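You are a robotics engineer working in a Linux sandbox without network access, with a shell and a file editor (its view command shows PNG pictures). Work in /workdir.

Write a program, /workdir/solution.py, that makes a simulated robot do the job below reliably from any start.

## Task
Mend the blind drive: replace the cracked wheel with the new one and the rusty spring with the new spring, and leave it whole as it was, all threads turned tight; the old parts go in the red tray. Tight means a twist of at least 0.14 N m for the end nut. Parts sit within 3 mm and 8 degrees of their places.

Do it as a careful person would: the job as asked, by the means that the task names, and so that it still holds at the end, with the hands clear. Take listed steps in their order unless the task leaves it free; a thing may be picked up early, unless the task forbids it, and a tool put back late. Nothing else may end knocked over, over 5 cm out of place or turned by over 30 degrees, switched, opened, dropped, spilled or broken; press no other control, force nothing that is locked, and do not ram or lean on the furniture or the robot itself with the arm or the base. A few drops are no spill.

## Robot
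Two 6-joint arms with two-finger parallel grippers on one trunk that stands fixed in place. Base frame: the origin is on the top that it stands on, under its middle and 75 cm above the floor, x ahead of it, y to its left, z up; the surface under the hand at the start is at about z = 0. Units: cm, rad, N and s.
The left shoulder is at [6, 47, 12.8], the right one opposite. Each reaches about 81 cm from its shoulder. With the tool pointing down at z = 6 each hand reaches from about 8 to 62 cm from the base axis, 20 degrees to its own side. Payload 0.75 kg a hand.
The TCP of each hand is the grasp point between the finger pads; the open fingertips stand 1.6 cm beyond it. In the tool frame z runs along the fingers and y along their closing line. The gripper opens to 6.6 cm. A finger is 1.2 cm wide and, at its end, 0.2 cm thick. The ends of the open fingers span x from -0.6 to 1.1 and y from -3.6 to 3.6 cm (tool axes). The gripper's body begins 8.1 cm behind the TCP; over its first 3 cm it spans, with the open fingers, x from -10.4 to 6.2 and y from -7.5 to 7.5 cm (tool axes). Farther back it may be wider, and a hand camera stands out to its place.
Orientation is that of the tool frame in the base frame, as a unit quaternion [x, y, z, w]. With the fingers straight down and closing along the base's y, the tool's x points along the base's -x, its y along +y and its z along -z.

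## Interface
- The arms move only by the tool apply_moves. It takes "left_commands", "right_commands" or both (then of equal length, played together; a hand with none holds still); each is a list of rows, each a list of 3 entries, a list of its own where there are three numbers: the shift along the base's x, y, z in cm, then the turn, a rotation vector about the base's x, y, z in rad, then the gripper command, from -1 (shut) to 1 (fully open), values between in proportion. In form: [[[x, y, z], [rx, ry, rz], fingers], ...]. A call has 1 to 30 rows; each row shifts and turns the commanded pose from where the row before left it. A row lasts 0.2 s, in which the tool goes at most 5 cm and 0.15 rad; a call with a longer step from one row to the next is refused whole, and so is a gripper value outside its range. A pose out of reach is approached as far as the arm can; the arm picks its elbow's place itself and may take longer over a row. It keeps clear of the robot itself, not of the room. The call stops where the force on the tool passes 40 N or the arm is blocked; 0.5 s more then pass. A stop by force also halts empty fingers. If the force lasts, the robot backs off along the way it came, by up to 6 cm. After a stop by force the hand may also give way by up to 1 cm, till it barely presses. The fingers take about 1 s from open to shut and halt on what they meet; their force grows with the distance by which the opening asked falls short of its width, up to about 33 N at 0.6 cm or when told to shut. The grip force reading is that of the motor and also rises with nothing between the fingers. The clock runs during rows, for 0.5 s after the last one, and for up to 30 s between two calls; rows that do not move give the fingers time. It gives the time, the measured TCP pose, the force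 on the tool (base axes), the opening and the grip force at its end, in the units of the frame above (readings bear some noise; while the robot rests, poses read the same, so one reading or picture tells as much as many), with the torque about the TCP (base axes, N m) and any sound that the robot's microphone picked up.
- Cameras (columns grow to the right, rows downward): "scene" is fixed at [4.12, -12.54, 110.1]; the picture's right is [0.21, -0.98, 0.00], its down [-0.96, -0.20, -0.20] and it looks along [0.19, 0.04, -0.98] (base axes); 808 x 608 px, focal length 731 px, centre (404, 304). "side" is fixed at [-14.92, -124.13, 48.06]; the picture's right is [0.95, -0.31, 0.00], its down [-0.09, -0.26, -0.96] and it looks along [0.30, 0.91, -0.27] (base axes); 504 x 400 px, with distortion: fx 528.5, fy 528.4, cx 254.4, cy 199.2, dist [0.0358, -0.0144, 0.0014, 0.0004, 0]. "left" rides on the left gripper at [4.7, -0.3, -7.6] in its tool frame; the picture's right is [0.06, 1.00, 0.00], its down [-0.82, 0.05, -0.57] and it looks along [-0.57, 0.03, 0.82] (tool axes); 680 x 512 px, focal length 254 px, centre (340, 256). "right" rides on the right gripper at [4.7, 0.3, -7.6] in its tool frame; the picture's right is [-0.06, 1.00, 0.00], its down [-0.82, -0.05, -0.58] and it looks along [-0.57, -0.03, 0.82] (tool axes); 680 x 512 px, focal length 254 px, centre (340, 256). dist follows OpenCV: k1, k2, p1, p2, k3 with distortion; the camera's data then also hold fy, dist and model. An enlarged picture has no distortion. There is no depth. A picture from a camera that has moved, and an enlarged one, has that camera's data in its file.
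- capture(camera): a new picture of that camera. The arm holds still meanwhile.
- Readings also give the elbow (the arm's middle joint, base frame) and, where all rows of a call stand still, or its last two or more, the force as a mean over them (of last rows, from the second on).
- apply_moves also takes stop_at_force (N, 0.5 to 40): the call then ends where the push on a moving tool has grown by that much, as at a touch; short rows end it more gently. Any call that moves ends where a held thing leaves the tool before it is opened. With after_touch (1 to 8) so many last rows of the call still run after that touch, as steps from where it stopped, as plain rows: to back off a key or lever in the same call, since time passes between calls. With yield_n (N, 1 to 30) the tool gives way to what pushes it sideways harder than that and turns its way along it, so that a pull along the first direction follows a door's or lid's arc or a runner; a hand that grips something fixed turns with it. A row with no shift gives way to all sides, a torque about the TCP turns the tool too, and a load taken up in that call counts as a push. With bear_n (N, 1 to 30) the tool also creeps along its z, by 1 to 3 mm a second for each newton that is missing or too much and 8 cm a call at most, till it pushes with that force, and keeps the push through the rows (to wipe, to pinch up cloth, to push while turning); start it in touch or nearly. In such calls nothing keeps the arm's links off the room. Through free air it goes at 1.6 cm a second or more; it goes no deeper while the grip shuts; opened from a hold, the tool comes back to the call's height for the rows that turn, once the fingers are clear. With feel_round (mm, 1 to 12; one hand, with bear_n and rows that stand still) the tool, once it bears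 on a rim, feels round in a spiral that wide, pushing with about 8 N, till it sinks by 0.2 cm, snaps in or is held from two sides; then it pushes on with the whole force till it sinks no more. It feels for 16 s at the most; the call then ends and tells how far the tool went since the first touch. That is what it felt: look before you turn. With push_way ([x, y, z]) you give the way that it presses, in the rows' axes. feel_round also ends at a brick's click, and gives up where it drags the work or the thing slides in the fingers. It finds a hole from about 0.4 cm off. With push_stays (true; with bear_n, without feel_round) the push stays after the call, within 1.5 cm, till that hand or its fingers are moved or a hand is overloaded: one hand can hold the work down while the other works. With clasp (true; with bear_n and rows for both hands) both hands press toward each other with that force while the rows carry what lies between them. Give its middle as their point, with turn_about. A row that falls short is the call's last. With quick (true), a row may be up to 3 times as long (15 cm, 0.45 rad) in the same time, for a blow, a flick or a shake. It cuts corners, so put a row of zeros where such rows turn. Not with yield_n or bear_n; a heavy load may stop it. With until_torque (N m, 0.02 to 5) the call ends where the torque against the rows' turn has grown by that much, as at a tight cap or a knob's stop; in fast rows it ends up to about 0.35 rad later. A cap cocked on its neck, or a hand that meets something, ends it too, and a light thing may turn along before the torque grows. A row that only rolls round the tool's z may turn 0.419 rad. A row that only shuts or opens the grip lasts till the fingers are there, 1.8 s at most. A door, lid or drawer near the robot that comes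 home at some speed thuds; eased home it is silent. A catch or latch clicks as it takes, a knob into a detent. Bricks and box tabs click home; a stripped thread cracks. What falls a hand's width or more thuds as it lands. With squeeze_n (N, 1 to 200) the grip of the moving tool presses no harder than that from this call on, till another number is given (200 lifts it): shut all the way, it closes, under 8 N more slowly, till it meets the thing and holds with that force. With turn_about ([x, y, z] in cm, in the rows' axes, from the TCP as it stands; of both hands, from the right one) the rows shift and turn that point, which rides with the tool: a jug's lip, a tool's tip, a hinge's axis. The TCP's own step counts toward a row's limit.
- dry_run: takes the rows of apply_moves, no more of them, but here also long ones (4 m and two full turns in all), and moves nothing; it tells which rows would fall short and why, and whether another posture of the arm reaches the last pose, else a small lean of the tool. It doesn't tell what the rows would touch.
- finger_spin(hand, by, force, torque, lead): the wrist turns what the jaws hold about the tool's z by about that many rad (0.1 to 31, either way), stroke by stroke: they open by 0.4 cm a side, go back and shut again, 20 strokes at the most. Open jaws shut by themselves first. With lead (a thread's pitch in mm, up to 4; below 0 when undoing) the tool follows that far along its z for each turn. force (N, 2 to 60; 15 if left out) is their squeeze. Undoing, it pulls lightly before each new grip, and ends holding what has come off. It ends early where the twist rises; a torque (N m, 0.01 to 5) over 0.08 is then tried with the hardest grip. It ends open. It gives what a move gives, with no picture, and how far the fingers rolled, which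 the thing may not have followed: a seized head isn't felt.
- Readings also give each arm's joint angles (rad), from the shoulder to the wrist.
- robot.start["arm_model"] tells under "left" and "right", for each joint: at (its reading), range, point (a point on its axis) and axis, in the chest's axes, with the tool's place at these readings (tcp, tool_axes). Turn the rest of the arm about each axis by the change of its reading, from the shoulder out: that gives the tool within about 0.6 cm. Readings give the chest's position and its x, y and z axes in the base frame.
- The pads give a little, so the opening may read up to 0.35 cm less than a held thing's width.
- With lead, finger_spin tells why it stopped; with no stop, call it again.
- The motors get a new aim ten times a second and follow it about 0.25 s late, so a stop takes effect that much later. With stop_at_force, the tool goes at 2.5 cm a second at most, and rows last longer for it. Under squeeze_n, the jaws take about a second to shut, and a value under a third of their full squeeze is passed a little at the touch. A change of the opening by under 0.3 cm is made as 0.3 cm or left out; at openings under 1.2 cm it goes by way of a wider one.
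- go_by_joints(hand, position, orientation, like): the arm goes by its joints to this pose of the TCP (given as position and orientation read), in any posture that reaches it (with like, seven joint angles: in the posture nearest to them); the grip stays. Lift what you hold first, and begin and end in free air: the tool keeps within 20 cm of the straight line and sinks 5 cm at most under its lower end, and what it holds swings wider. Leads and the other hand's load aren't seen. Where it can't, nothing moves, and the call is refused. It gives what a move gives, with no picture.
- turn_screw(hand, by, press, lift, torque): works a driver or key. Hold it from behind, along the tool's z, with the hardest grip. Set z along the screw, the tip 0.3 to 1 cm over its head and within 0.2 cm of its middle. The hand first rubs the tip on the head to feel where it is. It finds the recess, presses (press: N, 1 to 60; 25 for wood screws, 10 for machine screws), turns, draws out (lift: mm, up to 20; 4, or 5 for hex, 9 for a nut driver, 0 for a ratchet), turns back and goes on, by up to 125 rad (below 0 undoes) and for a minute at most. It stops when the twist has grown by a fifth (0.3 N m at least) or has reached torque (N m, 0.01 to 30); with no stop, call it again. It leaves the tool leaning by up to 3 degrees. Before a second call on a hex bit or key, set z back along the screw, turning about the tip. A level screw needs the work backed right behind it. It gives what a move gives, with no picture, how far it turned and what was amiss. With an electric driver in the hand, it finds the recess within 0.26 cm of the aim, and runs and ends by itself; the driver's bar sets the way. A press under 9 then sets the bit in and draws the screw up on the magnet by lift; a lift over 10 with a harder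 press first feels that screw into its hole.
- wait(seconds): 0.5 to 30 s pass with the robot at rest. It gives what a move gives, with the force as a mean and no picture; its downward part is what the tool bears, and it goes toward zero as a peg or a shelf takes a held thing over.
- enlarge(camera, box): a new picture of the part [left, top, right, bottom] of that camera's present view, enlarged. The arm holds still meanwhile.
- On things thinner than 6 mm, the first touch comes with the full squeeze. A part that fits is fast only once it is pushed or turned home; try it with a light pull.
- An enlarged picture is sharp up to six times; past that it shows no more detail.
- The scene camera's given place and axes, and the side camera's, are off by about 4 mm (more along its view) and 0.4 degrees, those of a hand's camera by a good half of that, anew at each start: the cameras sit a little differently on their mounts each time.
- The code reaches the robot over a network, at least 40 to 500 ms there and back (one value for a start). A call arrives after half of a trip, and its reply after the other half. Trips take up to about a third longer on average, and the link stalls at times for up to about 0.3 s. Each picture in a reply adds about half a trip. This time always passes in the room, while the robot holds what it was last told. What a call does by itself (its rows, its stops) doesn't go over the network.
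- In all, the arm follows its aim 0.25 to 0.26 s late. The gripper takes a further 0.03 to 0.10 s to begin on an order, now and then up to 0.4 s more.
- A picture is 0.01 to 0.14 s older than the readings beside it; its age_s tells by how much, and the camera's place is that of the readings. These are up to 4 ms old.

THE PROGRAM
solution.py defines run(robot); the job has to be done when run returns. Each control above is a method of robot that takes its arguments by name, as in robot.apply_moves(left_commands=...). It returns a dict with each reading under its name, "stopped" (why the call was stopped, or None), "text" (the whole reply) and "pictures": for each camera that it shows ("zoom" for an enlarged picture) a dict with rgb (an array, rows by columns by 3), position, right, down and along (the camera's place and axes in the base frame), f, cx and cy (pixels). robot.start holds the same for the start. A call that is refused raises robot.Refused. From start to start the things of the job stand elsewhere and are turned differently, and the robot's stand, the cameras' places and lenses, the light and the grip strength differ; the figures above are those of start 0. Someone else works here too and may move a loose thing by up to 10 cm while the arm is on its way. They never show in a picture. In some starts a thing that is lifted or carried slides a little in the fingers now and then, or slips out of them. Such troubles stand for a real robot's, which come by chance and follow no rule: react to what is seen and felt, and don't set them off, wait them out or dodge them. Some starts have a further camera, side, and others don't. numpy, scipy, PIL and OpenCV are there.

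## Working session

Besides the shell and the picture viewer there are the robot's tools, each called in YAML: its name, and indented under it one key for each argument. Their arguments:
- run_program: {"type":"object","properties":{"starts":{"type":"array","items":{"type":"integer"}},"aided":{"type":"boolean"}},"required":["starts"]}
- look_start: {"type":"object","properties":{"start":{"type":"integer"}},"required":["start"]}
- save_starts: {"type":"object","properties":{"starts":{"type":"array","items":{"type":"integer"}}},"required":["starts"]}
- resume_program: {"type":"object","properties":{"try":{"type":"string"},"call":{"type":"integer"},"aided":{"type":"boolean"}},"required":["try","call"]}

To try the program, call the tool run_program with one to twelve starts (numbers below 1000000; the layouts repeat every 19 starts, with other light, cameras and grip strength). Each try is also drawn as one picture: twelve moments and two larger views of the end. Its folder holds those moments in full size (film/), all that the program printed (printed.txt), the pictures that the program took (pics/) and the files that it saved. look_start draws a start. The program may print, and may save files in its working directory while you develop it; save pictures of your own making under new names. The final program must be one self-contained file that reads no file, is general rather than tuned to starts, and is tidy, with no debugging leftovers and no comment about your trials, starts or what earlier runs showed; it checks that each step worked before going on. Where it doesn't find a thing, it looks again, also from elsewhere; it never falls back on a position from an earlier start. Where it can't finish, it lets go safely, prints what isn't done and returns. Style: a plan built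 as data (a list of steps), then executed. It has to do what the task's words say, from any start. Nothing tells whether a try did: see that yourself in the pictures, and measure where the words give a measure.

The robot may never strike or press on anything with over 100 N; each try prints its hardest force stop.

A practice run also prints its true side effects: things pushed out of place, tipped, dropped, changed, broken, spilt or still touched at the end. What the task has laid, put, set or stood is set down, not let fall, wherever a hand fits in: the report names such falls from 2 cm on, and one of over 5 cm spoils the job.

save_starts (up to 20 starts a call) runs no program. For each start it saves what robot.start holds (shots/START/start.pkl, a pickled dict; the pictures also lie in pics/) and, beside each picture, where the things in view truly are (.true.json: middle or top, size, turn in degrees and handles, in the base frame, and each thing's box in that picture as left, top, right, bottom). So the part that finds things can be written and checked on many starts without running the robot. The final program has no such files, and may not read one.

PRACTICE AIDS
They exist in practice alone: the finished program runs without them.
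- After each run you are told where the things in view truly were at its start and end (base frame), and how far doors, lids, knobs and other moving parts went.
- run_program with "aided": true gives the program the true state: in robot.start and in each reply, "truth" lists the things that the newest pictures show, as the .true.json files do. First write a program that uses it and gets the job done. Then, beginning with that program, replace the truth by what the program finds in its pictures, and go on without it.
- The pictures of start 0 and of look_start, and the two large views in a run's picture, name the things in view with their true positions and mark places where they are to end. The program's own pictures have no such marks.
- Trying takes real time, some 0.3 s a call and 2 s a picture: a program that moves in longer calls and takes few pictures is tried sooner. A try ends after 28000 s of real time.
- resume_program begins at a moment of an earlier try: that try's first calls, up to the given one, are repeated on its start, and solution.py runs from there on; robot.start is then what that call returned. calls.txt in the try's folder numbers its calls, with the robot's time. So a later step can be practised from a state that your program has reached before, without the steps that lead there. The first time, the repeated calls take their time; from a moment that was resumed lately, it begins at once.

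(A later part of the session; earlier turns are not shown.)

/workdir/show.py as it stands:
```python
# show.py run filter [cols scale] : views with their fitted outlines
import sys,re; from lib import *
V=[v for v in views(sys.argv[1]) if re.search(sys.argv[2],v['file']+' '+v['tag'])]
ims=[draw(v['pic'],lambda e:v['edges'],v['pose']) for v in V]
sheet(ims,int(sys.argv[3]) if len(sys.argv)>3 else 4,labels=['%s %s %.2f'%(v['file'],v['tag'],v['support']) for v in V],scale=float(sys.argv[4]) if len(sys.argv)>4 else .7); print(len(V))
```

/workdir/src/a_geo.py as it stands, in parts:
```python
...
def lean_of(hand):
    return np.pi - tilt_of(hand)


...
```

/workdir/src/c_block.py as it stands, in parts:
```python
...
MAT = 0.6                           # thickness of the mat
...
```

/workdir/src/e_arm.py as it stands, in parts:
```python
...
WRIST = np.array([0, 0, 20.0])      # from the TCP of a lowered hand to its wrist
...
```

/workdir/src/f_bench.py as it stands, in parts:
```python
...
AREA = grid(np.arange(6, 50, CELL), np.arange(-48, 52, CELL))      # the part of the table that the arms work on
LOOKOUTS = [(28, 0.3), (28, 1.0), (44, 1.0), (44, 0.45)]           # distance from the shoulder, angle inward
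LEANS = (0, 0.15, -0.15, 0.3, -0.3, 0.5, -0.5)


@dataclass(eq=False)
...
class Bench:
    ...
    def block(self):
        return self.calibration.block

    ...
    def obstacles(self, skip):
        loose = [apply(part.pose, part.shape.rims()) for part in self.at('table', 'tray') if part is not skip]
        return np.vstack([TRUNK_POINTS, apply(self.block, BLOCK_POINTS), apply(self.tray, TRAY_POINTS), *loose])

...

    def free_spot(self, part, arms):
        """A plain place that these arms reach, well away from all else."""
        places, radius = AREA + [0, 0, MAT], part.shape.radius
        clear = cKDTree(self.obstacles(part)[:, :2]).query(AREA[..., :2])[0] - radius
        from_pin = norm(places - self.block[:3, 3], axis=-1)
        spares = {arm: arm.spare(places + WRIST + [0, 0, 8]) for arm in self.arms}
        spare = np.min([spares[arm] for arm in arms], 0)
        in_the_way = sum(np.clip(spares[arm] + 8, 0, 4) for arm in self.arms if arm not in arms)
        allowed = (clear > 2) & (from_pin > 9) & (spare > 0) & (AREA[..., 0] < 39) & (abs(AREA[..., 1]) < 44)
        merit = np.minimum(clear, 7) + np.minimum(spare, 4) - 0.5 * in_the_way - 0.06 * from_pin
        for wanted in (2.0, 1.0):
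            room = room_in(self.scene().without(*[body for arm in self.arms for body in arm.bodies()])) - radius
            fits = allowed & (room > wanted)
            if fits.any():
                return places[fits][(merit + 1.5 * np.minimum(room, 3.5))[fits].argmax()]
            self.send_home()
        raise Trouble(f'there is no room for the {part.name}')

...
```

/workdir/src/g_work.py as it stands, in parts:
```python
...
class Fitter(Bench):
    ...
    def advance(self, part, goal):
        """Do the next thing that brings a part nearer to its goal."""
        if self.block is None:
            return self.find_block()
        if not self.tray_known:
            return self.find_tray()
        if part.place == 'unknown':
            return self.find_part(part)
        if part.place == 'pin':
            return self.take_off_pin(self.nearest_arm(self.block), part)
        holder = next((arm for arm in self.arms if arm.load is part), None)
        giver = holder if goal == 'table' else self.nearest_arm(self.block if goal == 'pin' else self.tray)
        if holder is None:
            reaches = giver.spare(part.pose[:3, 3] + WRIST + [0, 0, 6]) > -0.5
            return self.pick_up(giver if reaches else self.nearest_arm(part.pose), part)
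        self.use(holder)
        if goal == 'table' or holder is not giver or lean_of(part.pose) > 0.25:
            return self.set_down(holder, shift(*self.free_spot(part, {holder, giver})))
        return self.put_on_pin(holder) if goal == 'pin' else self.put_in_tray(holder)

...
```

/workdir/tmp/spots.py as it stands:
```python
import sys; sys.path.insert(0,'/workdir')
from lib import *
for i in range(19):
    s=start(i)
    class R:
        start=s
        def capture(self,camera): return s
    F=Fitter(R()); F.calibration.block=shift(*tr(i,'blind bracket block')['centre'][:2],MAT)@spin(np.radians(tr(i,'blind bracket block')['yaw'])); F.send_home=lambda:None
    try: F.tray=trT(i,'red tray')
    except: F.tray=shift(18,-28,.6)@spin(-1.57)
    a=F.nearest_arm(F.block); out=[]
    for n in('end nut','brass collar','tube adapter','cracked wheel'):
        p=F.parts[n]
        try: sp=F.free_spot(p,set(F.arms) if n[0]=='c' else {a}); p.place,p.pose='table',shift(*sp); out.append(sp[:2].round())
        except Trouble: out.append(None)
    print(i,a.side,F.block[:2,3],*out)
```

```bash
cd /workdir && cat > ed.py <<'E'
def edit(p,*pairs):
    p='/workdir/'+p; s=open(p).read()
    for a,b in pairs:
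        assert s.count(a)==1,(p,a,s.count(a))
        s=s.replace(a,b)
    open(p,'w').write(s)
def between(p,a,b,new):
    p='/workdir/'+p; s=open(p).read(); i=s.index(a); j=s.index(b,i) if b else len(s); open(p,'w').write(s[:i]+new+s[j:])
E
python3 - <<'E'
from ed import *
between('src/f_bench.py','    def free_spot(','        for wanted in','''    def free_spot(self, part, holder, taker):
        """A plain place, well away from all else, where one arm can put a part and it or the other can take it."""
        places, radius = AREA + [0, 0, MAT], part.shape.radius
        clear = cKDTree(self.obstacles(part)[:, :2]).query(AREA[..., :2])[0] - radius
        from_pin = norm(places - self.block[:3, 3], axis=-1)
        spare = {arm: arm.spare(places + WRIST + [0, 0, 6]) for arm in self.arms}
        allowed = ((clear > 2) & (from_pin > 9) & (spare[holder] > 0) & (spare[taker] > 1 - LEAN_GAIN)
                   & (AREA[..., 0] < 39) & (abs(AREA[..., 1]) < 44))
        in_the_way = sum(np.clip(spare[arm] + 8, 0, 4) for arm in self.arms if arm not in (holder, taker))
        merit = (np.minimum(clear, 6) + np.minimum(spare[holder], 2) + np.minimum(spare[taker], 2)
                 - 0.7 * in_the_way - 0.06 * from_pin)
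''')
edit('src/f_bench.py',("LEANS = (0, 0.15, -0.15, 0.3, -0.3, 0.5, -0.5)\n","LEANS = (0, 0.15, -0.15, 0.3, -0.3, 0.5, -0.5)\nLEAN_GAIN = 6                       # how much farther a leaning hand reaches with ease\n"))
edit('src/g_work.py',("[0, 0, 6]) > -0.5","[0, 0, 6]) > -LEAN_GAIN"),("self.free_spot(part, {holder, giver})","self.free_spot(part, holder, giver)"),
("if goal == 'table' or holder is not giver or lean_of(part.pose) > 0.25:","if goal == 'table' or holder is not giver or goal == 'pin' and lean_of(part.pose) > 0.25:"))
edit('tmp/spots.py',("F.free_spot(p,set(F.arms) if n[0]=='c' else {a})","F.free_spot(p,a,[b for b in F.arms if b is not a][0] if n[0]=='c' else a)"),("out.append(sp[:2].round())","out.append((sp[:2].round().tolist(),[float(b.spare(sp+WRIST+[0,0,6]).round()) for b in F.arms]))"))
E
python3 build.py src/[a-y]_*.py devkit.py ex5.py && (python3 fake.py 5 > tmp/f1.txt 2>&1 & python3 tmp/spots.py; python3 fake.py 13 > tmp/f4.txt 2>&1; wait); grep -v " q " tmp/f1.txt | tail -n 52;  grep -v " q " tmp/f4.txt | grep -v "stroke" | tail -n 42
```

```text
0 left [37.3 15.5] ([24.0, 16.0], [9.0, -8.0]) ([37.0, 30.0], [17.0, -26.0]) ([24.0, 25.0], [10.0, -17.0]) ([35.0, -0.0], [2.0, 2.0])
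1 left [33.2  9.1] ([35.0, 24.0], [19.0, -19.0]) ([23.0, 21.0], [9.0, -13.0]) ([28.0, 29.0], [9.0, -22.0]) ([22.0, 1.0], [3.0, 3.0])
2 left [35.8 11.5] ([29.0, 24.0], [14.0, -18.0]) ([35.0, 31.0], [15.0, -26.0]) ([39.0, 40.0], [15.0, -35.0]) ([24.0, 4.0], [7.0, 3.0])
3 right [25.2 -4. ] ([37.0, -12.0], [-9.0, 10.0]) ([32.0, -19.0], [-14.0, 19.0]) ([33.0, -28.0], [-23.0, 14.0]) ([37.0, -2.0], [-0.0, 2.0])
4 right [25.7 -6.5] ([38.0, -10.0], [-8.0, 8.0]) ([36.0, -19.0], [-15.0, 16.0]) ([34.0, -14.0], [-10.0, 14.0]) ([28.0, 6.0], [10.0, 0.0])
5 right [27.6 -4. ] ([21.0, -18.0], [-9.0, 6.0]) ([26.0, -16.0], [-9.0, 11.0]) ([21.0, 8.0], [4.0, 0.0]) ([18.0, -12.0], [-4.0, 2.0])
6 left [31.1  6.7] ([23.0, 19.0], [9.0, -11.0]) ([23.0, -5.0], [2.0, 6.0]) ([28.0, 17.0], [13.0, -11.0]) ([22.0, 1.0], [3.0, 2.0])
7 left [34.   9.8] ([23.0, 18.0], [8.0, -10.0]) ([38.0, 24.0], [18.0, -20.0]) ([27.0, 26.0], [11.0, -19.0]) ([26.0, -4.0], [2.0, 8.0])
8 left [28.1  5.5] ([39.0, 12.0], [9.0, -10.0]) ([23.0, 19.0], [9.0, -11.0]) ([33.0, 21.0], [19.0, -16.0]) ([23.0, -7.0], [0.0, 6.0])
9 left [37.2  5.3] ([30.0, 18.0], [15.0, -12.0]) ([25.0, 25.0], [11.0, -17.0]) ([26.0, -2.0], [4.0, 7.0]) ([23.0, 6.0], [6.0, 2.0])
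10 right [24.2 -8.8] ([38.0, -10.0], [-8.0, 9.0]) ([36.0, -20.0], [-16.0, 17.0]) ([35.0, -28.0], [-24.0, 16.0]) ([22.0, 6.0], [5.0, 1.0])
11 left [38.2  8.9] ([27.0, 15.0], [12.0, -8.0]) ([29.0, 24.0], [14.0, -17.0]) ([30.0, 33.0], [10.0, -26.0]) ([28.0, -4.0], [2.0, 8.0])
12 right [30.2 -4.4] ([39.0, -14.0], [-12.0, 10.0]) ([36.0, -22.0], [-18.0, 18.0]) ([26.0, -38.0], [-30.0, 4.0]) ([22.0, 6.0], [5.0, 2.0])
13 left [28.4  2.1] ([26.0, 16.0], [12.0, -9.0]) ([38.0, 13.0], [10.0, -11.0]) ([31.0, 24.0], [15.0, -19.0]) ([20.0, 13.0], [4.0, -5.0])
14 left [29.3  0.4] ([25.0, 16.0], [10.0, -8.0]) ([18.0, 27.0], [5.0, -18.0]) ([18.0, 10.0], [2.0, -3.0]) ([21.0, -8.0], [0.0, 4.0])
15 left [32.7  4.4] ([23.0, 17.0], [9.0, -9.0]) ([17.0, 19.0], [3.0, -10.0]) ([19.0, 7.0], [2.0, -1.0]) ([21.0, -4.0], [1.0, 3.0])
16 left [37.  15.9] ([24.0, 16.0], [9.0, -8.0]) ([28.0, 41.0], [5.0, -34.0]) ([29.0, 31.0], [9.0, -24.0]) ([25.0, 4.0], [7.0, 3.0])
17 left [26.6  8.3] ([38.0, 19.0], [14.0, -16.0]) ([39.0, 10.0], [7.0, -8.0]) ([28.0, 30.0], [9.0, -23.0]) ([26.0, -6.0], [1.0, 8.0])
18 left [28.3  4.1] ([24.0, 18.0], [10.0, -10.0]) ([38.0, 15.0], [11.0, -13.0]) ([33.0, 22.0], [18.0, -17.0]) ([21.0, -8.0], [0.0, 4.0])
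[0 0s] end nut pin -> table
[5 8s] end nut pin -> table
[6 8s] end nut pin -> table
[77 129s] end nut hand -> table
[89 150s] brass collar pin -> table
[101 173s] brass collar hand -> table
[114 193s] tube adapter pin -> table
[127 219s] tube adapter hand -> table
[138 237s] rusty spring pin -> tray
[152 267s] rusty spring hand -> tray
[164 285s] cracked wheel pin -> tray
[179 313s] cracked wheel hand -> tray
[191 331s] new wheel unknown -> pin
[198 344s] new wheel table -> pin
[206 354s] new wheel hand -> pin
[217 369s] new wheel table -> pin
!! off-centre grip new wheel [0.29 0.04 3.03]
[226 389s] new wheel hand -> pin
[249 422s] new spring unknown -> pin
[253 431s] new spring table -> pin
[261 441s] new spring hand -> pin
[272 457s] new spring table -> pin
[281 478s] new spring hand -> pin
[302 506s] tube adapter table -> pin
[311 522s] tube adapter hand -> pin
[333 554s] brass collar table -> pin
[341 569s] brass collar hand -> pin
[360 595s] end nut table -> pin
[368 609s] end nut hand -> pin
[385 631s] screw down
   STOP 447 torque
[456 783s] nut z 8.648 yaw -0.76 block yaw -93.67 [27.24 -3.99] twist 0.158
[471 799s] nut z 8.639 yaw -0.39 block yaw -93.69 [27.24 -3.99] twist 0.000
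[481 811s] nut z 8.625 yaw -0.49 block yaw -93.60 [27.25 -3.97]
[505 840s] nut z 8.648 yaw -0.52 block yaw -93.64
calls 505 pictures 74 sim 840 s real 32 s nut turned 0.10
cracked wheel [ 2.35 -0.19  0.4 ]; new wheel [0.  0.  2.8]; rusty spring [-3.29 -0.11  0.4 ]; new spring [0.   0.   5.35]; tube adapter [0.   0.   4.12]; brass collar [0.   0.   7.64]; end nut [0.   0.   8.62]
[0 0s] end nut pin -> table
[5 7s] end nut pin -> table
[6 7s] end nut pin -> table
[77 129s] end nut hand -> table
[89 152s] brass collar pin -> table
[101 175s] brass collar hand -> table
[112 191s] tube adapter pin -> table
[125 216s] tube adapter hand -> table
[136 233s] rusty spring pin -> tray
[149 260s] rusty spring hand -> tray
[161 283s] rusty spring table -> tray
[175 313s] rusty spring hand -> tray
[188 335s] cracked wheel pin -> tray
[204 369s] cracked wheel hand -> tray
[215 387s] cracked wheel table -> tray
[225 412s] cracked wheel hand -> tray
[238 434s] new wheel unknown -> pin
[242 443s] new wheel table -> pin
[250 453s] new wheel hand -> pin
[273 485s] new spring unknown -> pin
[277 494s] new spring table -> pin
[285 504s] new spring hand -> pin
[306 532s] tube adapter table -> pin
[314 545s] tube adapter hand -> pin
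[336 575s] brass collar table -> pin
[344 589s] brass collar hand -> pin
[363 613s] end nut table -> pin
[371 626s] end nut hand -> pin
[388 646s] screw down
   STOP 450 torque
[459 798s] nut z 8.625 yaw 0.75 block yaw -77.85 [27.94  1.93] twist 0.153
[474 815s] nut z 8.628 yaw 1.11 block yaw -77.88 [27.94  1.92] twist 0.000
[484 827s] nut z 8.640 yaw 1.63 block yaw -77.85 [27.96  1.93]
[508 856s] nut z 8.668 yaw 1.60 block yaw -77.87
calls 508 pictures 74 sim 856 s real 30 s nut turned 0.10
cracked wheel [2.22 0.05 0.4 ]; new wheel [-0.  -0.   2.8]; rusty spring [-3.35 -0.13  0.4 ]; new spring [-0.   -0.    5.35]; tube adapter [-0.   -0.    4.12]; brass collar [-0.   -0.    7.64]; end nut [-0.   -0.    8.62]
```

run_program:
  starts: [22,19]

```text
start 22: the program crashed; ended at 185 s after 88 calls; force stops 0; side effects: none; picture: runs/013_start22/film.png
truly, at the start (base frame, cm): blind bracket block middle [25.2, -4.0, 5.8], turned -97.0 degrees; chain guard middle [25.2, -4.0, 3.9], turned -97.0 degrees; new wheel middle [10.6, 21.8, 1.3], turned 131.0 degrees; new spring middle [28.8, 20.2, 1.5], turned -161.0 degrees; tube adapter middle [25.2, -4.0, 6.5], turned -97.0 degrees; brass collar middle [25.2, -4.0, 8.7], turned -97.0 degrees; end nut middle [25.2, -4.0, 10.0], turned -97.0 degrees; cracked wheel middle [25.2, -4.0, 4.7], turned -97.0 degrees; red tray top [20.2, -26.7, 1.0], turned -93.0 degrees; red tray middle [20.2, -26.7, 1.7], turned -93.0 degrees; green work board middle [28.5, 1.0, 0.3], turned -93.0 degrees; blind drive leaflet middle [57.2, 0.4, 13.3], turned -91.0 degrees; square bowl middle [41.4, 52.4, 17.1], turned -83.0 degrees; square bowl middle [50.1, -49.4, 2.2], turned -100.0 degrees
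truly, at the end (base frame, cm): blind bracket block middle [25.1, -4.1, 5.8], turned -97.0 degrees; chain guard middle [25.1, -4.1, 3.9], turned -97.0 degrees; new wheel middle [10.6, 21.8, 1.3], turned 131.0 degrees; new spring middle [28.8, 20.2, 1.5], turned -161.0 degrees; tube adapter middle [25.1, -4.1, 6.5], turned -97.0 degrees; brass collar middle [25.1, -4.1, 8.8], turned -97.0 degrees; end nut middle [19.4, -24.9, 1.7], turned 158.0 degrees; cracked wheel middle [25.1, -4.1, 4.7], turned -97.0 degrees; red tray top [20.2, -26.6, 1.0], turned -93.0 degrees; red tray middle [20.2, -26.6, 1.7], turned -93.0 degrees; square bowl middle [41.4, 52.4, 17.1], turned -83.0 degrees; wire rack middle [47.0, 59.2, 8.6], turned -95.0 degrees; green work board middle [28.5, 1.0, 0.3], turned -93.0 degrees; square bowl middle [50.1, -49.4, 2.2], turned -100.0 degrees; red towel middle [1.6, 69.0, 2.1], its own corners [[4.6, 74.1, 0.1], [6.0, 62.7, 0.1], [1.4, 65.2, 3.7], [-1.1, 79.6, 0.1]], 27% lying open; blind drive leaflet middle [57.2, 0.4, 13.3], turned -91.0 degrees
[0 0s] end nut pin -> table
[5 10s] end nut pin -> table
[6 10s] end nut pin -> table
[77 160s] end nut hand -> table
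[88 184s] end nut tray -> table
Traceback (most recent call last):
  File "solution.py", line 1382, in run
    F.bring(F.parts[name],goal)
    ~~~~~~~^^^^^^^^^^^^^^^^^^^^
  File "solution.py", line 1087, in bring
    self.advance(part, goal)
    ~~~~~~~~~~~~^^^^^^^^^^^^
  File "solution.py", line 1338, in <lambda>
    old=getattr(cls,name); setattr(cls,name,lambda s,*a,**k:f(old,s,*a,**k)); return f
                                                            ~^^^^^^^^^^^^^^
  File "solution.py", line 1367, in _
    save(F); trace('=====',part.name,part.place,'->',goal); say(part.name,part.place,'->',goal); old(F,part,goal)
                                                                                                 ~~~^^^^^^^^^^^^^
  File "solution.py", line 1109, in advance
    reaches = giver.spare(part.pose[:3, 3] + WRIST + [0, 0, 6]) > -LEAN_GAIN
              ^^^^^^^^^^^
AttributeError: 'NoneType' object has no attribute 'spare'

start 19: the program ran to its end; ended at 1121 s after 637 calls; force stops 0; side effects: none; picture: runs/013_start19/film.png
truly, at the start (base frame, cm): blind bracket block middle [37.3, 15.5, 5.8], turned -89.0 degrees; chain guard middle [37.3, 15.5, 3.9], turned -89.0 degrees; new wheel middle [13.9, 19.0, 1.8], turned -159.0 degrees; new spring middle [26.2, -0.7, 1.5], turned 13.0 degrees; tube adapter middle [37.3, 15.5, 6.5], turned -89.0 degrees; brass collar middle [37.3, 15.5, 8.8], turned -89.0 degrees; end nut middle [37.3, 15.5, 10.0], turned -89.0 degrees; cracked wheel middle [37.3, 15.5, 4.7], turned -89.0 degrees; red tray top [19.6, -28.3, 1.0], turned -93.0 degrees; green work board middle [28.3, -0.8, 0.3], turned -93.0 degrees; blind drive leaflet middle [57.4, -1.2, 13.3], turned -89.0 degrees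; square bowl middle [48.3, 55.8, 17.1], turned -68.0 degrees; red tray middle [19.6, -28.3, 1.7], turned -93.0 degrees; wire rack middle [52.0, 63.8, 8.6], turned -80.0 degrees; square bowl middle [45.4, 68.5, 17.2], turned -86.0 degrees
truly, at the end (base frame, cm): blind bracket block middle [37.3, 15.5, 5.8], turned -89.0 degrees; chain guard middle [37.3, 15.5, 3.8], turned 169.0 degrees; new wheel middle [37.3, 15.5, 4.7], turned 172.0 degrees; new spring middle [35.6, 21.3, 3.7], turned -3.0 degrees; tube adapter middle [37.3, 15.5, 6.5], turned -57.0 degrees; brass collar middle [37.3, 15.5, 8.7], turned -59.0 degrees; end nut middle [37.3, 15.5, 10.0], turned -84.0 degrees; cracked wheel middle [19.7, -30.3, 2.3], turned 147.0 degrees; rusty spring middle [19.7, -24.9, 1.9], turned -54.0 degrees; red tray top [19.7, -28.2, 1.0], turned -93.0 degrees; green work board middle [28.3, -0.8, 0.3], turned -93.0 degrees; red tray middle [19.7, -28.2, 1.7], turned -93.0 degrees; blind drive leaflet middle [57.4, -1.2, 13.3], turned -89.0 degrees; square bowl middle [54.0, -44.1, 2.2], turned -82.0 degrees; square bowl middle [48.3, 55.8, 17.1], turned -68.0 degrees
 one
[572 1044s] held q -1.4614 twist 0.122
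[573 1045s] held q -1.4606 twist 0.089
[580 1054s] nut z 8.630 yaw 1.66 block yaw -88.65 [36.15 15.81] twist -0.049
[581 1055s]   q 0.9428 aim 0.9342 twist -0.246 2.69
[582 1056s]   q 0.9184 aim 0.9042 twist -0.232 2.69
[583 1058s]   q 0.8827 aim 0.8742 twist -0.274 2.69
[584 1059s]   q 0.8593 aim 0.8442 twist -0.241 2.69
[585 1060s]   q 0.8252 aim 0.8142 twist -0.280 2.69
[586 1061s]   q 0.7934 aim 0.7842 twist -0.270 2.69
[587 1062s]   q 0.7632 aim 0.7542 twist -0.275 2.68
[588 1063s]   q 0.7325 aim 0.7242 twist -0.309 2.68
[594 1070s] nut z 8.643 yaw 2.16 block yaw -88.72 [36.16 15.82] twist 0.042
[595 1071s]   q 0.9557 aim 0.9455 twist -0.306 2.76
[596 1073s]   q 0.9248 aim 0.9155 twist -0.237 2.76
[597 1074s]   q 0.8993 aim 0.8855 twist -0.272 2.76
[598 1075s]   q 0.8769 aim 0.8555 twist -0.343 2.76
[599 1076s]   q 0.8465 aim 0.8255 twist -0.354 2.76
[600 1077s]   q 0.8092 aim 0.7955 twist -0.258 2.75
[601 1078s]   q 0.7749 aim 0.7655 twist -0.265 2.74
[602 1079s]   q 0.7393 aim 0.7355 twist -0.195 2.74
[603 1081s]   q 0.7112 aim 0.7055 twist -0.159 2.72
[604 1082s]   q 0.6814 aim 0.6755 twist -0.219 2.7
[605 1083s]   q 0.6524 aim 0.6455 twist -0.297 2.68
[606 1084s]   q 0.6316 aim 0.6155 twist -0.395 2.68
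[607 1085s]   q 0.6073 aim 0.5855 twist -0.516 2.69
[613 1093s] nut z 8.612 yaw 2.09 block yaw -88.85 [36.23 15.76]
[614 1094s]   q -1.0040 aim -0.9930 twist 0.184 2.7
[615 1095s]   q -0.9783 aim -0.9630 twist 0.256 2.69
[616 1096s]   q -0.9522 aim -0.9330 twist 0.268 2.69
[617 1097s]   q -0.9217 aim -0.9030 twist 0.283 2.68
[618 1098s]   q -0.8899 aim -0.8730 twist 0.289 2.68
[619 1100s]   q -0.8593 aim -0.8430 twist 0.301 2.68
[620 1101s]   q -0.8305 aim -0.8130 twist 0.276 2.68
[621 1102s]   q -0.7946 aim -0.7830 twist 0.295 2.68
[622 1103s]   q -0.7688 aim -0.7530 twist 0.236 2.68
[623 1104s]   q -0.7442 aim -0.7230 twist 0.259 2.68
[624 1105s]   q -0.7052 aim -0.6930 twist 0.206 2.68
[625 1106s]   q -0.6762 aim -0.6630 twist 0.208 2.68
[626 1108s]   q -0.6505 aim -0.6330 twist 0.221 2.68
[627 1109s]   q -0.6155 aim -0.6030 twist 0.144 2.68
[628 1110s]   q -0.5882 aim -0.5730 twist 0.171 2.68
[629 1111s]   q -0.5545 aim -0.5430 twist 0.138 2.68
[630 1112s]   q -0.5257 aim -0.5130 twist 0.131 2.68
[631 1113s]   q -0.4933 aim -0.4830 twist 0.134 2.68
[632 1114s]   q -0.4689 aim -0.4530 twist 0.135 2.68
[633 1116s]   q -0.4395 aim -0.4230 twist 0.065 2.68
[637 1121s] nut z 8.842 yaw 2.60 block yaw -88.73
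```

```bash
cd /workdir && cut -c1-150 runs/013_start19/printed.txt | grep -v "   q " ; echo; head -14 runs/013_start22/trace.txt | cut -c1-170; tail -22 runs/013_start22/trace.txt | cut -c1-170
```

```text
[0 0s] end nut pin -> table
[5 10s] end nut pin -> table
[6 10s] end nut pin -> table
[77 143s] end nut hand -> table
[89 167s] brass collar pin -> table
[101 191s] brass collar hand -> table
[112 207s] tube adapter pin -> table
[125 234s] tube adapter hand -> table
[137 251s] rusty spring pin -> tray
[150 278s] rusty spring hand -> tray
[161 294s] rusty spring table -> tray
[173 318s] rusty spring hand -> tray
[185 336s] cracked wheel pin -> tray
cracked wheel: the chain guard came up with it
[210 385s] cracked wheel pin -> tray
cracked wheel: the chain guard came up with it
[234 427s] cracked wheel pin -> tray
cracked wheel: the chain guard came up with it
[258 470s] cracked wheel pin -> tray
cracked wheel: the chain guard came up with it
[282 512s] cracked wheel pin -> tray
[297 540s] cracked wheel hand -> tray
[308 556s] cracked wheel table -> tray
[317 578s] cracked wheel hand -> tray
[328 598s] new wheel unknown -> pin
[332 608s] new wheel table -> pin
[340 620s] new wheel hand -> pin
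[351 642s] new wheel table -> pin
[359 658s] new wheel hand -> pin
[382 690s] new spring unknown -> pin
[386 701s] new spring table -> pin
[395 723s] new spring hand -> pin
new spring: it is not seen on the pin
[418 755s] tube adapter table -> pin
[426 767s] tube adapter hand -> pin
[447 796s] brass collar table -> pin
[455 810s] brass collar hand -> pin
[474 834s] end nut table -> pin
[483 853s] end nut hand -> pin
end nut: it caught on the pin
[494 870s] end nut hand -> pin
[511 889s] screw down
[521 917s] stroke 0 nut z 9.383 q -2.790 twist -0.106 hand z 11.635 False None
[529 936s] stroke 1 nut z 9.265 q -2.797 twist -0.089 hand z 11.493 False None
[537 955s] stroke 2 nut z 9.153 q -2.788 twist -0.063 hand z 11.554 False None
[545 971s] stroke 3 nut z 9.038 q -2.795 twist -0.086 hand z 11.282 False None
[553 990s] stroke 4 nut z 8.908 q -2.792 twist -0.093 hand z 11.287 False None
[561 1009s] stroke 5 nut z 8.823 q -2.795 twist -0.115 hand z 11.250 False None
   STOP 571 stopped in row 26 (left hand): the torque grew by the amount asked; the commanded pose is now the measured one
[571 1043s] stroke 6 nut z 8.710 q -1.461 twist 0.152 hand z 11.023 True stopped in row 26 (left hand): the torque grew by the amount asked; the comma
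[572 1044s] held q -1.4614 twist 0.122
[573 1045s] held q -1.4606 twist 0.089
[580 1054s] nut z 8.630 yaw 1.66 block yaw -88.65 [36.15 15.81] twist -0.049
[594 1070s] nut z 8.643 yaw 2.16 block yaw -88.72 [36.16 15.82] twist 0.042
[613 1093s] nut z 8.612 yaw 2.09 block yaw -88.85 [36.23 15.76]
[637 1121s] nut z 8.842 yaw 2.60 block yaw -88.73

[0] ===== end nut pin -> table
[2] l move [27.76 43.72 21.  ]  miss [-1.9 -0.4  3.9 -0.2 -1.  -0.4] F [ 3. -2.  2.] open 6.61
[4] r move [ 27.74 -43.7   21.  ]  miss [-1.8 -1.2  4.1  0.1 -0.8 -0.2] F [3. 1. 2.] open 6.61
[5] ===== end nut pin -> table
[6]    tray True [ 19.2 -26.4   0.6] 90.0
[6] ===== end nut pin -> table
[7] r move [24.46 -4.01 19.6 ]  miss [-0.2  1.9 -9.3 -0.7  0.5  0.4] F [-3. -5. -1.] open 6.61
[8]    see block 0.94 381 at [24.23 -4.29  0.77] tilt [ 2.7 -0.7] off [ 2.3 -4.1  1.6  0.8  2.7  1.4]
[9]    see block 0.96 388 at [24.92 -4.15  0.57] tilt [ 0.4 -0. ] off [ 0.3  0.1 -0.3  0.   0.4 -0.1]
[11] r move [25.04 -4.14 14.11]  miss [-0.4  0.9  0.3  0.3 -0.2  0. ] F [-0.  0.  2.] open 6.61
[12]    see block 0.93 367 at [25.32 -4.18  0.57] tilt [-0.8  0.3] off [ 1.4  0.2 -0.3 -0.3 -0.8  0. ]
[12]    see end nut see_on_pin 0.67 155 at [25.   -4.08  9.28] tilt [ 0.4 -0.8] off [-0.3  0.2  0.6  0.8  0.4 -0.4]
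[13] r move [25.03 -4.11 12.71]  miss [ 1.2 -0.7 -0.5  0.1 -0.1 -0.1] F [0. 1. 2.] open 4.09
[14] r move [25.03 -4.11 11.81]  miss [-1.6  0.2 -1.3 -0.  -0.1 -0. ] F [0. 0. 2.] open 4.09
[68] r move [25.02 -4.2  11.73]  miss [ 0.7 -0.1  0.2 -0.2  0.1  0.4] F [-2. -4. -1.] open 4.14
[69] r move [25.02 -4.2  11.73]  miss [-1.3  1.   1.2  0.  -0.1 -0.3] F [2. 5. 0.] open 4.14
[70] r fingers (0,) 2.77
[71] r move [24.98 -4.15 11.89] touch miss [ 0.   0.  -0.6  0.   0.  -0. ] F [ 3.  4. -4.] open 2.77
[72] r roll 5.64 to 2.795 went [ 0.4 -0.1  2.7] twist 0.050 F [ 2.  4. -1.] open 2.77 False
[73] r move [25.03 -4.15 12.4 ] touch miss [-0.7 -0.6 -1.2 -0.2  0.2  0.1] F [ 0.  2. -3.] open 2.77
[74] r move [24.97 -4.22 13.79] touch miss [-0.3 -1.4  1.9  0.   0.2 -0. ] F [-0. -2. -3.] open 2.77
[75] r move [24.97 -4.22 15.3 ] touch miss [-0.5 -1.8 -0.1 -0.3  0.3 -0.1] F [ 1. -0. -3.] open 2.77
[76] r move [24.97 -4.22 16.81] touch miss [-0.9 -0.4  2.4  0.2  0.1 -0.2] F [ 0. -1. -3.] open 2.77
[77]    see block 0.91 308 at [25.03 -4.26  0.6 ] tilt [0.3 0.4] off [ 0.7 -0.   0.  -0.4  0.3  0.1]
[77]    see end nut see_in_hand 0.81 170 at [24.91 -4.31 15.15] tilt [-0.7  0.4] off [-0.6 -0.3  1.1 -0.5 -0.5 -1.3]
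[77] ===== end nut hand -> table
[78]    spot [ 19.2 -25.2   0.6]
[80] r move [ 19.17 -25.19   7.08]  miss [-1.1 -0.6  1.5 -0.1  0.1 -0.2] F [0. 1. 2.] open 2.77
[81] r move [ 19.17 -25.19   3.58]  miss [-0.  -1.7  0.5 -0.  -0.2  0.2] F [0. 0. 1.] open 2.77
[82] r move [ 19.17 -25.19   2.68] touch miss [ 0.6  0.3  2.   0.3 -0.3 -0.3] F [ 0. -3. 13.] open 2.77
[83] r move [ 19.17 -25.19   2.38] touch miss [ 0.8  0.7  4.9  0.4 -0.4 -0.3] F [-2. -6. 20.] open 2.77
[85] r fingers (4.0,) 3.98
[86] r move [ 19.29 -25.04   5.14]  miss [ 0.6  1.5  1.6  0.7 -0.2 -0.1] F [ 0. -1. -2.] open 3.98
[87] r move [ 19.35 -25.01   7.  ]  miss [ 0.1 -0.6  0.7 -0.  -0.1  0. ] F [-0.  0. -4.] open 6.58
[88]    see end nut inspect 0.81 200 at [ 19.29 -24.97   1.  ] tilt [-0.1 -0.3] off [-0.6  0.4  0.9  0.3 -0.1  0.2]
[88] ===== end nut tray -> table
```

View /workdir/runs/013_start19/film.png

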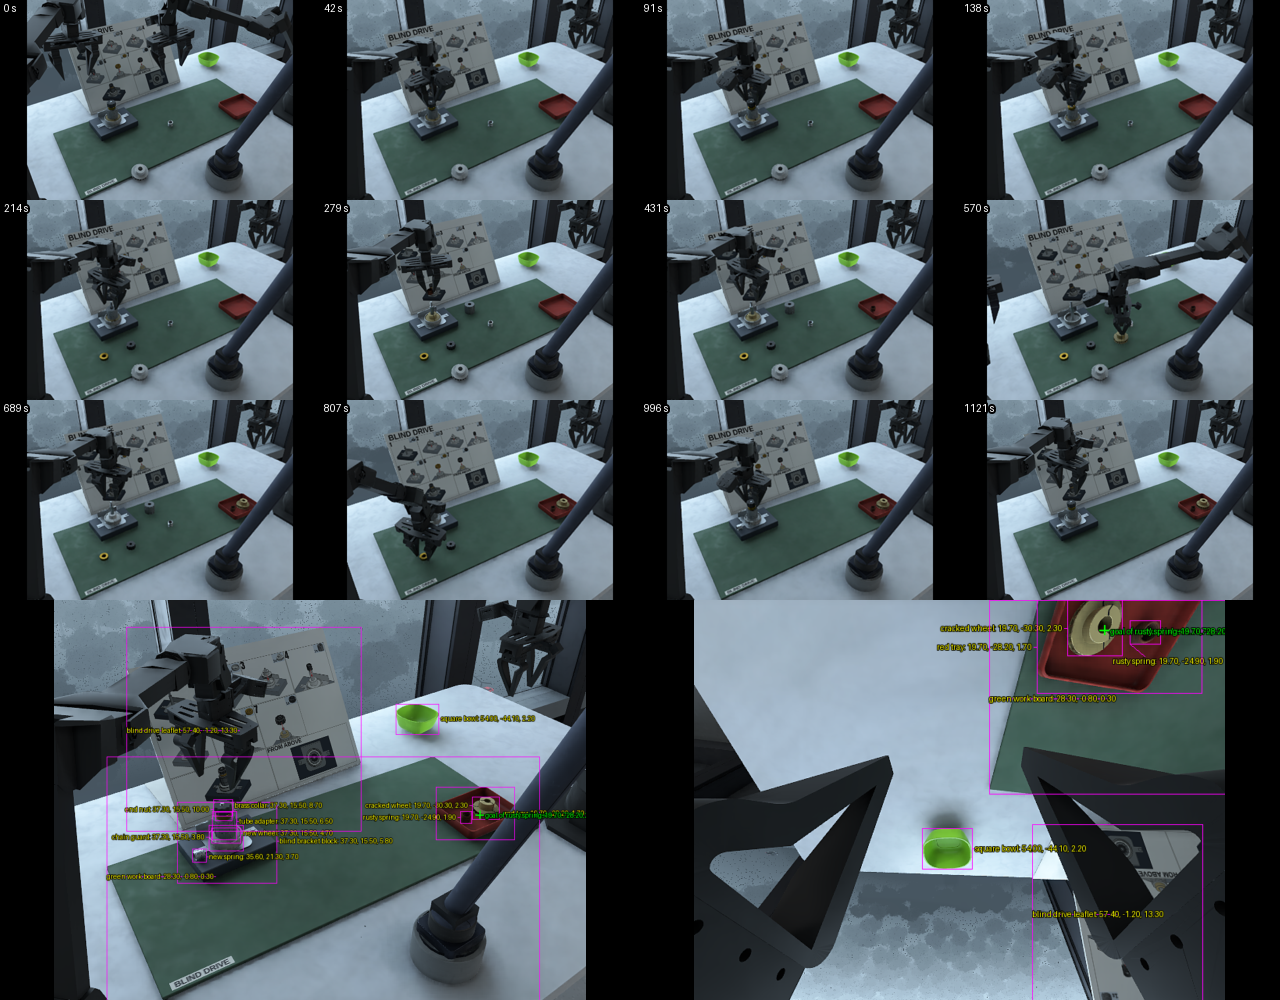

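```bash
cd /workdir && awk '/===== new spring unknown/,/===== tube adapter table/' runs/013_start19/trace.txt | cut -c1-170; python3 show.py 013_start19 'new spring|guard' 4 .7
```

```text
[382] ===== new spring unknown -> pin
[383] l move [27.76 43.71 21.  ]  miss [-4.1 -0.4  3.5 -0.2 -1.  -0.2] F [ 2. -1.  2.] open 6.58
[385] r move [26.35 -0.31  7.  ]  miss [-0.2  0.5 -2.9 -0.3  0.2 -0.4] F [-0.  1.  1.] open 6.6
[386]    see new spring inspect 0.70 119 at [25.46 -0.56  0.34] tilt [-0.1 -0.9] off [-9.  -2.5 -2.5  0.9 -0.1  0. ]
[386] ===== new spring table -> pin
[387] r move [ 27.74 -43.71  21.  ]  miss [-1.6 -0.6  4.   0.2 -0.9 -0.2] F [3. 1. 1.] open 6.6
[388] l move [25.46 -0.56  7.  ]  miss [  1.1  -0.  -11.7   1.4   0.5   0. ] F [ 1. -1.  2.] open 6.58
[389]    see new spring inspect 0.65 88 at [25.46 -1.19  0.39] tilt [-11.8  15.3] off [ 0.  -6.3  0.4 -9.1 -1.3 -1.4]
[390] l move [25.02 -0.62  4.19]  miss [-0.5  0.8 -2.5 -0.1  0.  -0.1] F [ 3. -5. -1.] open 3.14
[391] l move [25.02 -0.62  3.29]  miss [ 0.1  0.7  2.8 -0.2 -0.2  0.1] F [-0. -1.  2.] open 3.14
[392] l move [25.02 -0.62  2.69]  miss [-0.3  0.2 -0.2 -0.3 -0.   0.1] F [ 1. -1.  2.] open 3.14
[393] l move [25.02 -0.62  2.39]  miss [-0.3  0.3  1.3 -0.  -0.1 -0. ] F [-3.  5.  2.] open 3.14
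[394] l fingers (0,) 1.68
[395] l move [24.89 -0.79  6.53]  miss [ 1.4 -0.9  0.7  0.   0.   0.4] F [ 0.  0. -2.] open 1.68
[395] ===== new spring hand -> pin
[396] l move [36.36 15.71 16.62]  miss [ 1.   1.1 -0.2  0.3 -0.1  0.3] F [-5.  3. -3.] open 1.68
[397]    see block 0.96 314 at [36.32 15.83  0.6 ] tilt [-0. -0.] off [ 0.2 -0.   0.   0.  -0.   0. ]
[397]    see new spring see_in_hand 0.65 90 at [36.49 15.48 13.69] tilt [ 12.3 -10.1] off [ 0.3 -4.3 -1.5  0.3  6.3  1.1]
[398] l move [35.73 16.62 14.92]  miss [-1.7 -0.4  2.8 -0.3 -0.3 -0.4] F [ 4. -4.  1.] open 1.68
[399] l move [35.73 16.62 14.32]  miss [-0.4  0.6 -4.2  0.2  0.2 -0.2] F [-1.  0.  2.] open 1.68
[400]    see block 0.96 320 at [36.27 15.67  0.61] tilt [0.3 0.1] off [ 0.1 -1.3  0.1 -0.1  0.3 -0. ]
[400]    see new spring see_in_hand 0.70 99 at [36.66 15.82 11.08] tilt [-4.8  1. ] off [ 3.4 -1.6 -0.7 -1.5 -5.   0. ]
[401] l move [35.64 16.73 14.27]  miss [-1.1  0.3 -1.   0.  -0.1 -0.3] F [-3.  2. -1.] open 1.68
[402] l move [35.64 16.73 14.07]  miss [-1.  -0.3  0.5 -0.   0.1  0.1] F [-3.  3. -1.] open 1.68
[403] l move [35.64 16.73 13.92]  miss [ 0.3 -0.7  0.5 -0.   0.1  0.1] F [ 1. -0.  1.] open 1.68
[404] l move [35.64 16.73 13.02] touch miss [-0.2 -0.2 -0.5 -0.1  0.2 -0.1] F [-0. -2.  1.] open 1.68
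[405] l move [35.64 16.73 12.08] touch miss [-0.8  0.2  0.1  0.1  0.2  0.1] F [ 0. -0.  2.] open 1.68
[406] l move [35.64 16.73 11.13] touch miss [-1.   1.2  0.4  0.5  0.6 -0.1] F [-2.  3.  4.] open 1.68
[407] l move [35.64 16.73 10.19] touch miss [-1.5  1.6  0.1  0.7  0.7  0.1] F [-3.  5.  5.] open 1.68
[408] l move [35.64 16.73  9.24] touch miss [-1.   2.9 -0.8  0.8  0.5 -0.1] F [-3.  4.  5.] open 1.68
[409] l move [35.64 16.73  8.94] touch miss [-0.9  2.6 -0.9  0.8  0.4  0.1] F [-2.  4.  4.] open 1.68
[410] l move [35.64 16.73  8.64] touch miss [-1.2  2.4  0.2  0.8  0.4  0.1] F [-2.  4.  5.] open 1.68
[411] l move [35.64 16.73  8.34] touch miss [-0.4  1.9 -1.3  0.7  0.4 -0.3] F [-2.  4.  3.] open 1.68
[412] l fingers (3.0,) 2.98
[413] l move [35.58 16.83 13.51]  miss [ 0.6 -0.4  1.1 -0.  -0.2  0.1] F [-0.  1. -2.] open 2.98
[414] l move [36.3  15.84 14.11]  miss [-0.2 -0.9 -0.6  0.2  0.1  0.1] F [-4.  4. -1.] open 6.58
[415]    see block 0.94 378 at [36.3  15.86  0.58] tilt [-0.  -0.1] off [-0.1  0.1 -0.3  0.1 -0.   0. ]
[415]    see new spring see_on_pin 0.36 48 at [36.31 16.03  4.44] tilt [-1.5 -6.1] off [ 1.  -0.4 -8.6  5.3 -2.  -0.1]
[416] l fingers (6.6,) 6.58
[417] l move [36.28 15.73 16.5 ] touch miss [ 0.  -0.1  0.4  0.1  0.  -0. ] F [-0. -0. -2.] open 6.58
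[418] l fingers (6.6,) 6.58
[418] ===== tube adapter table -> pin
10
```

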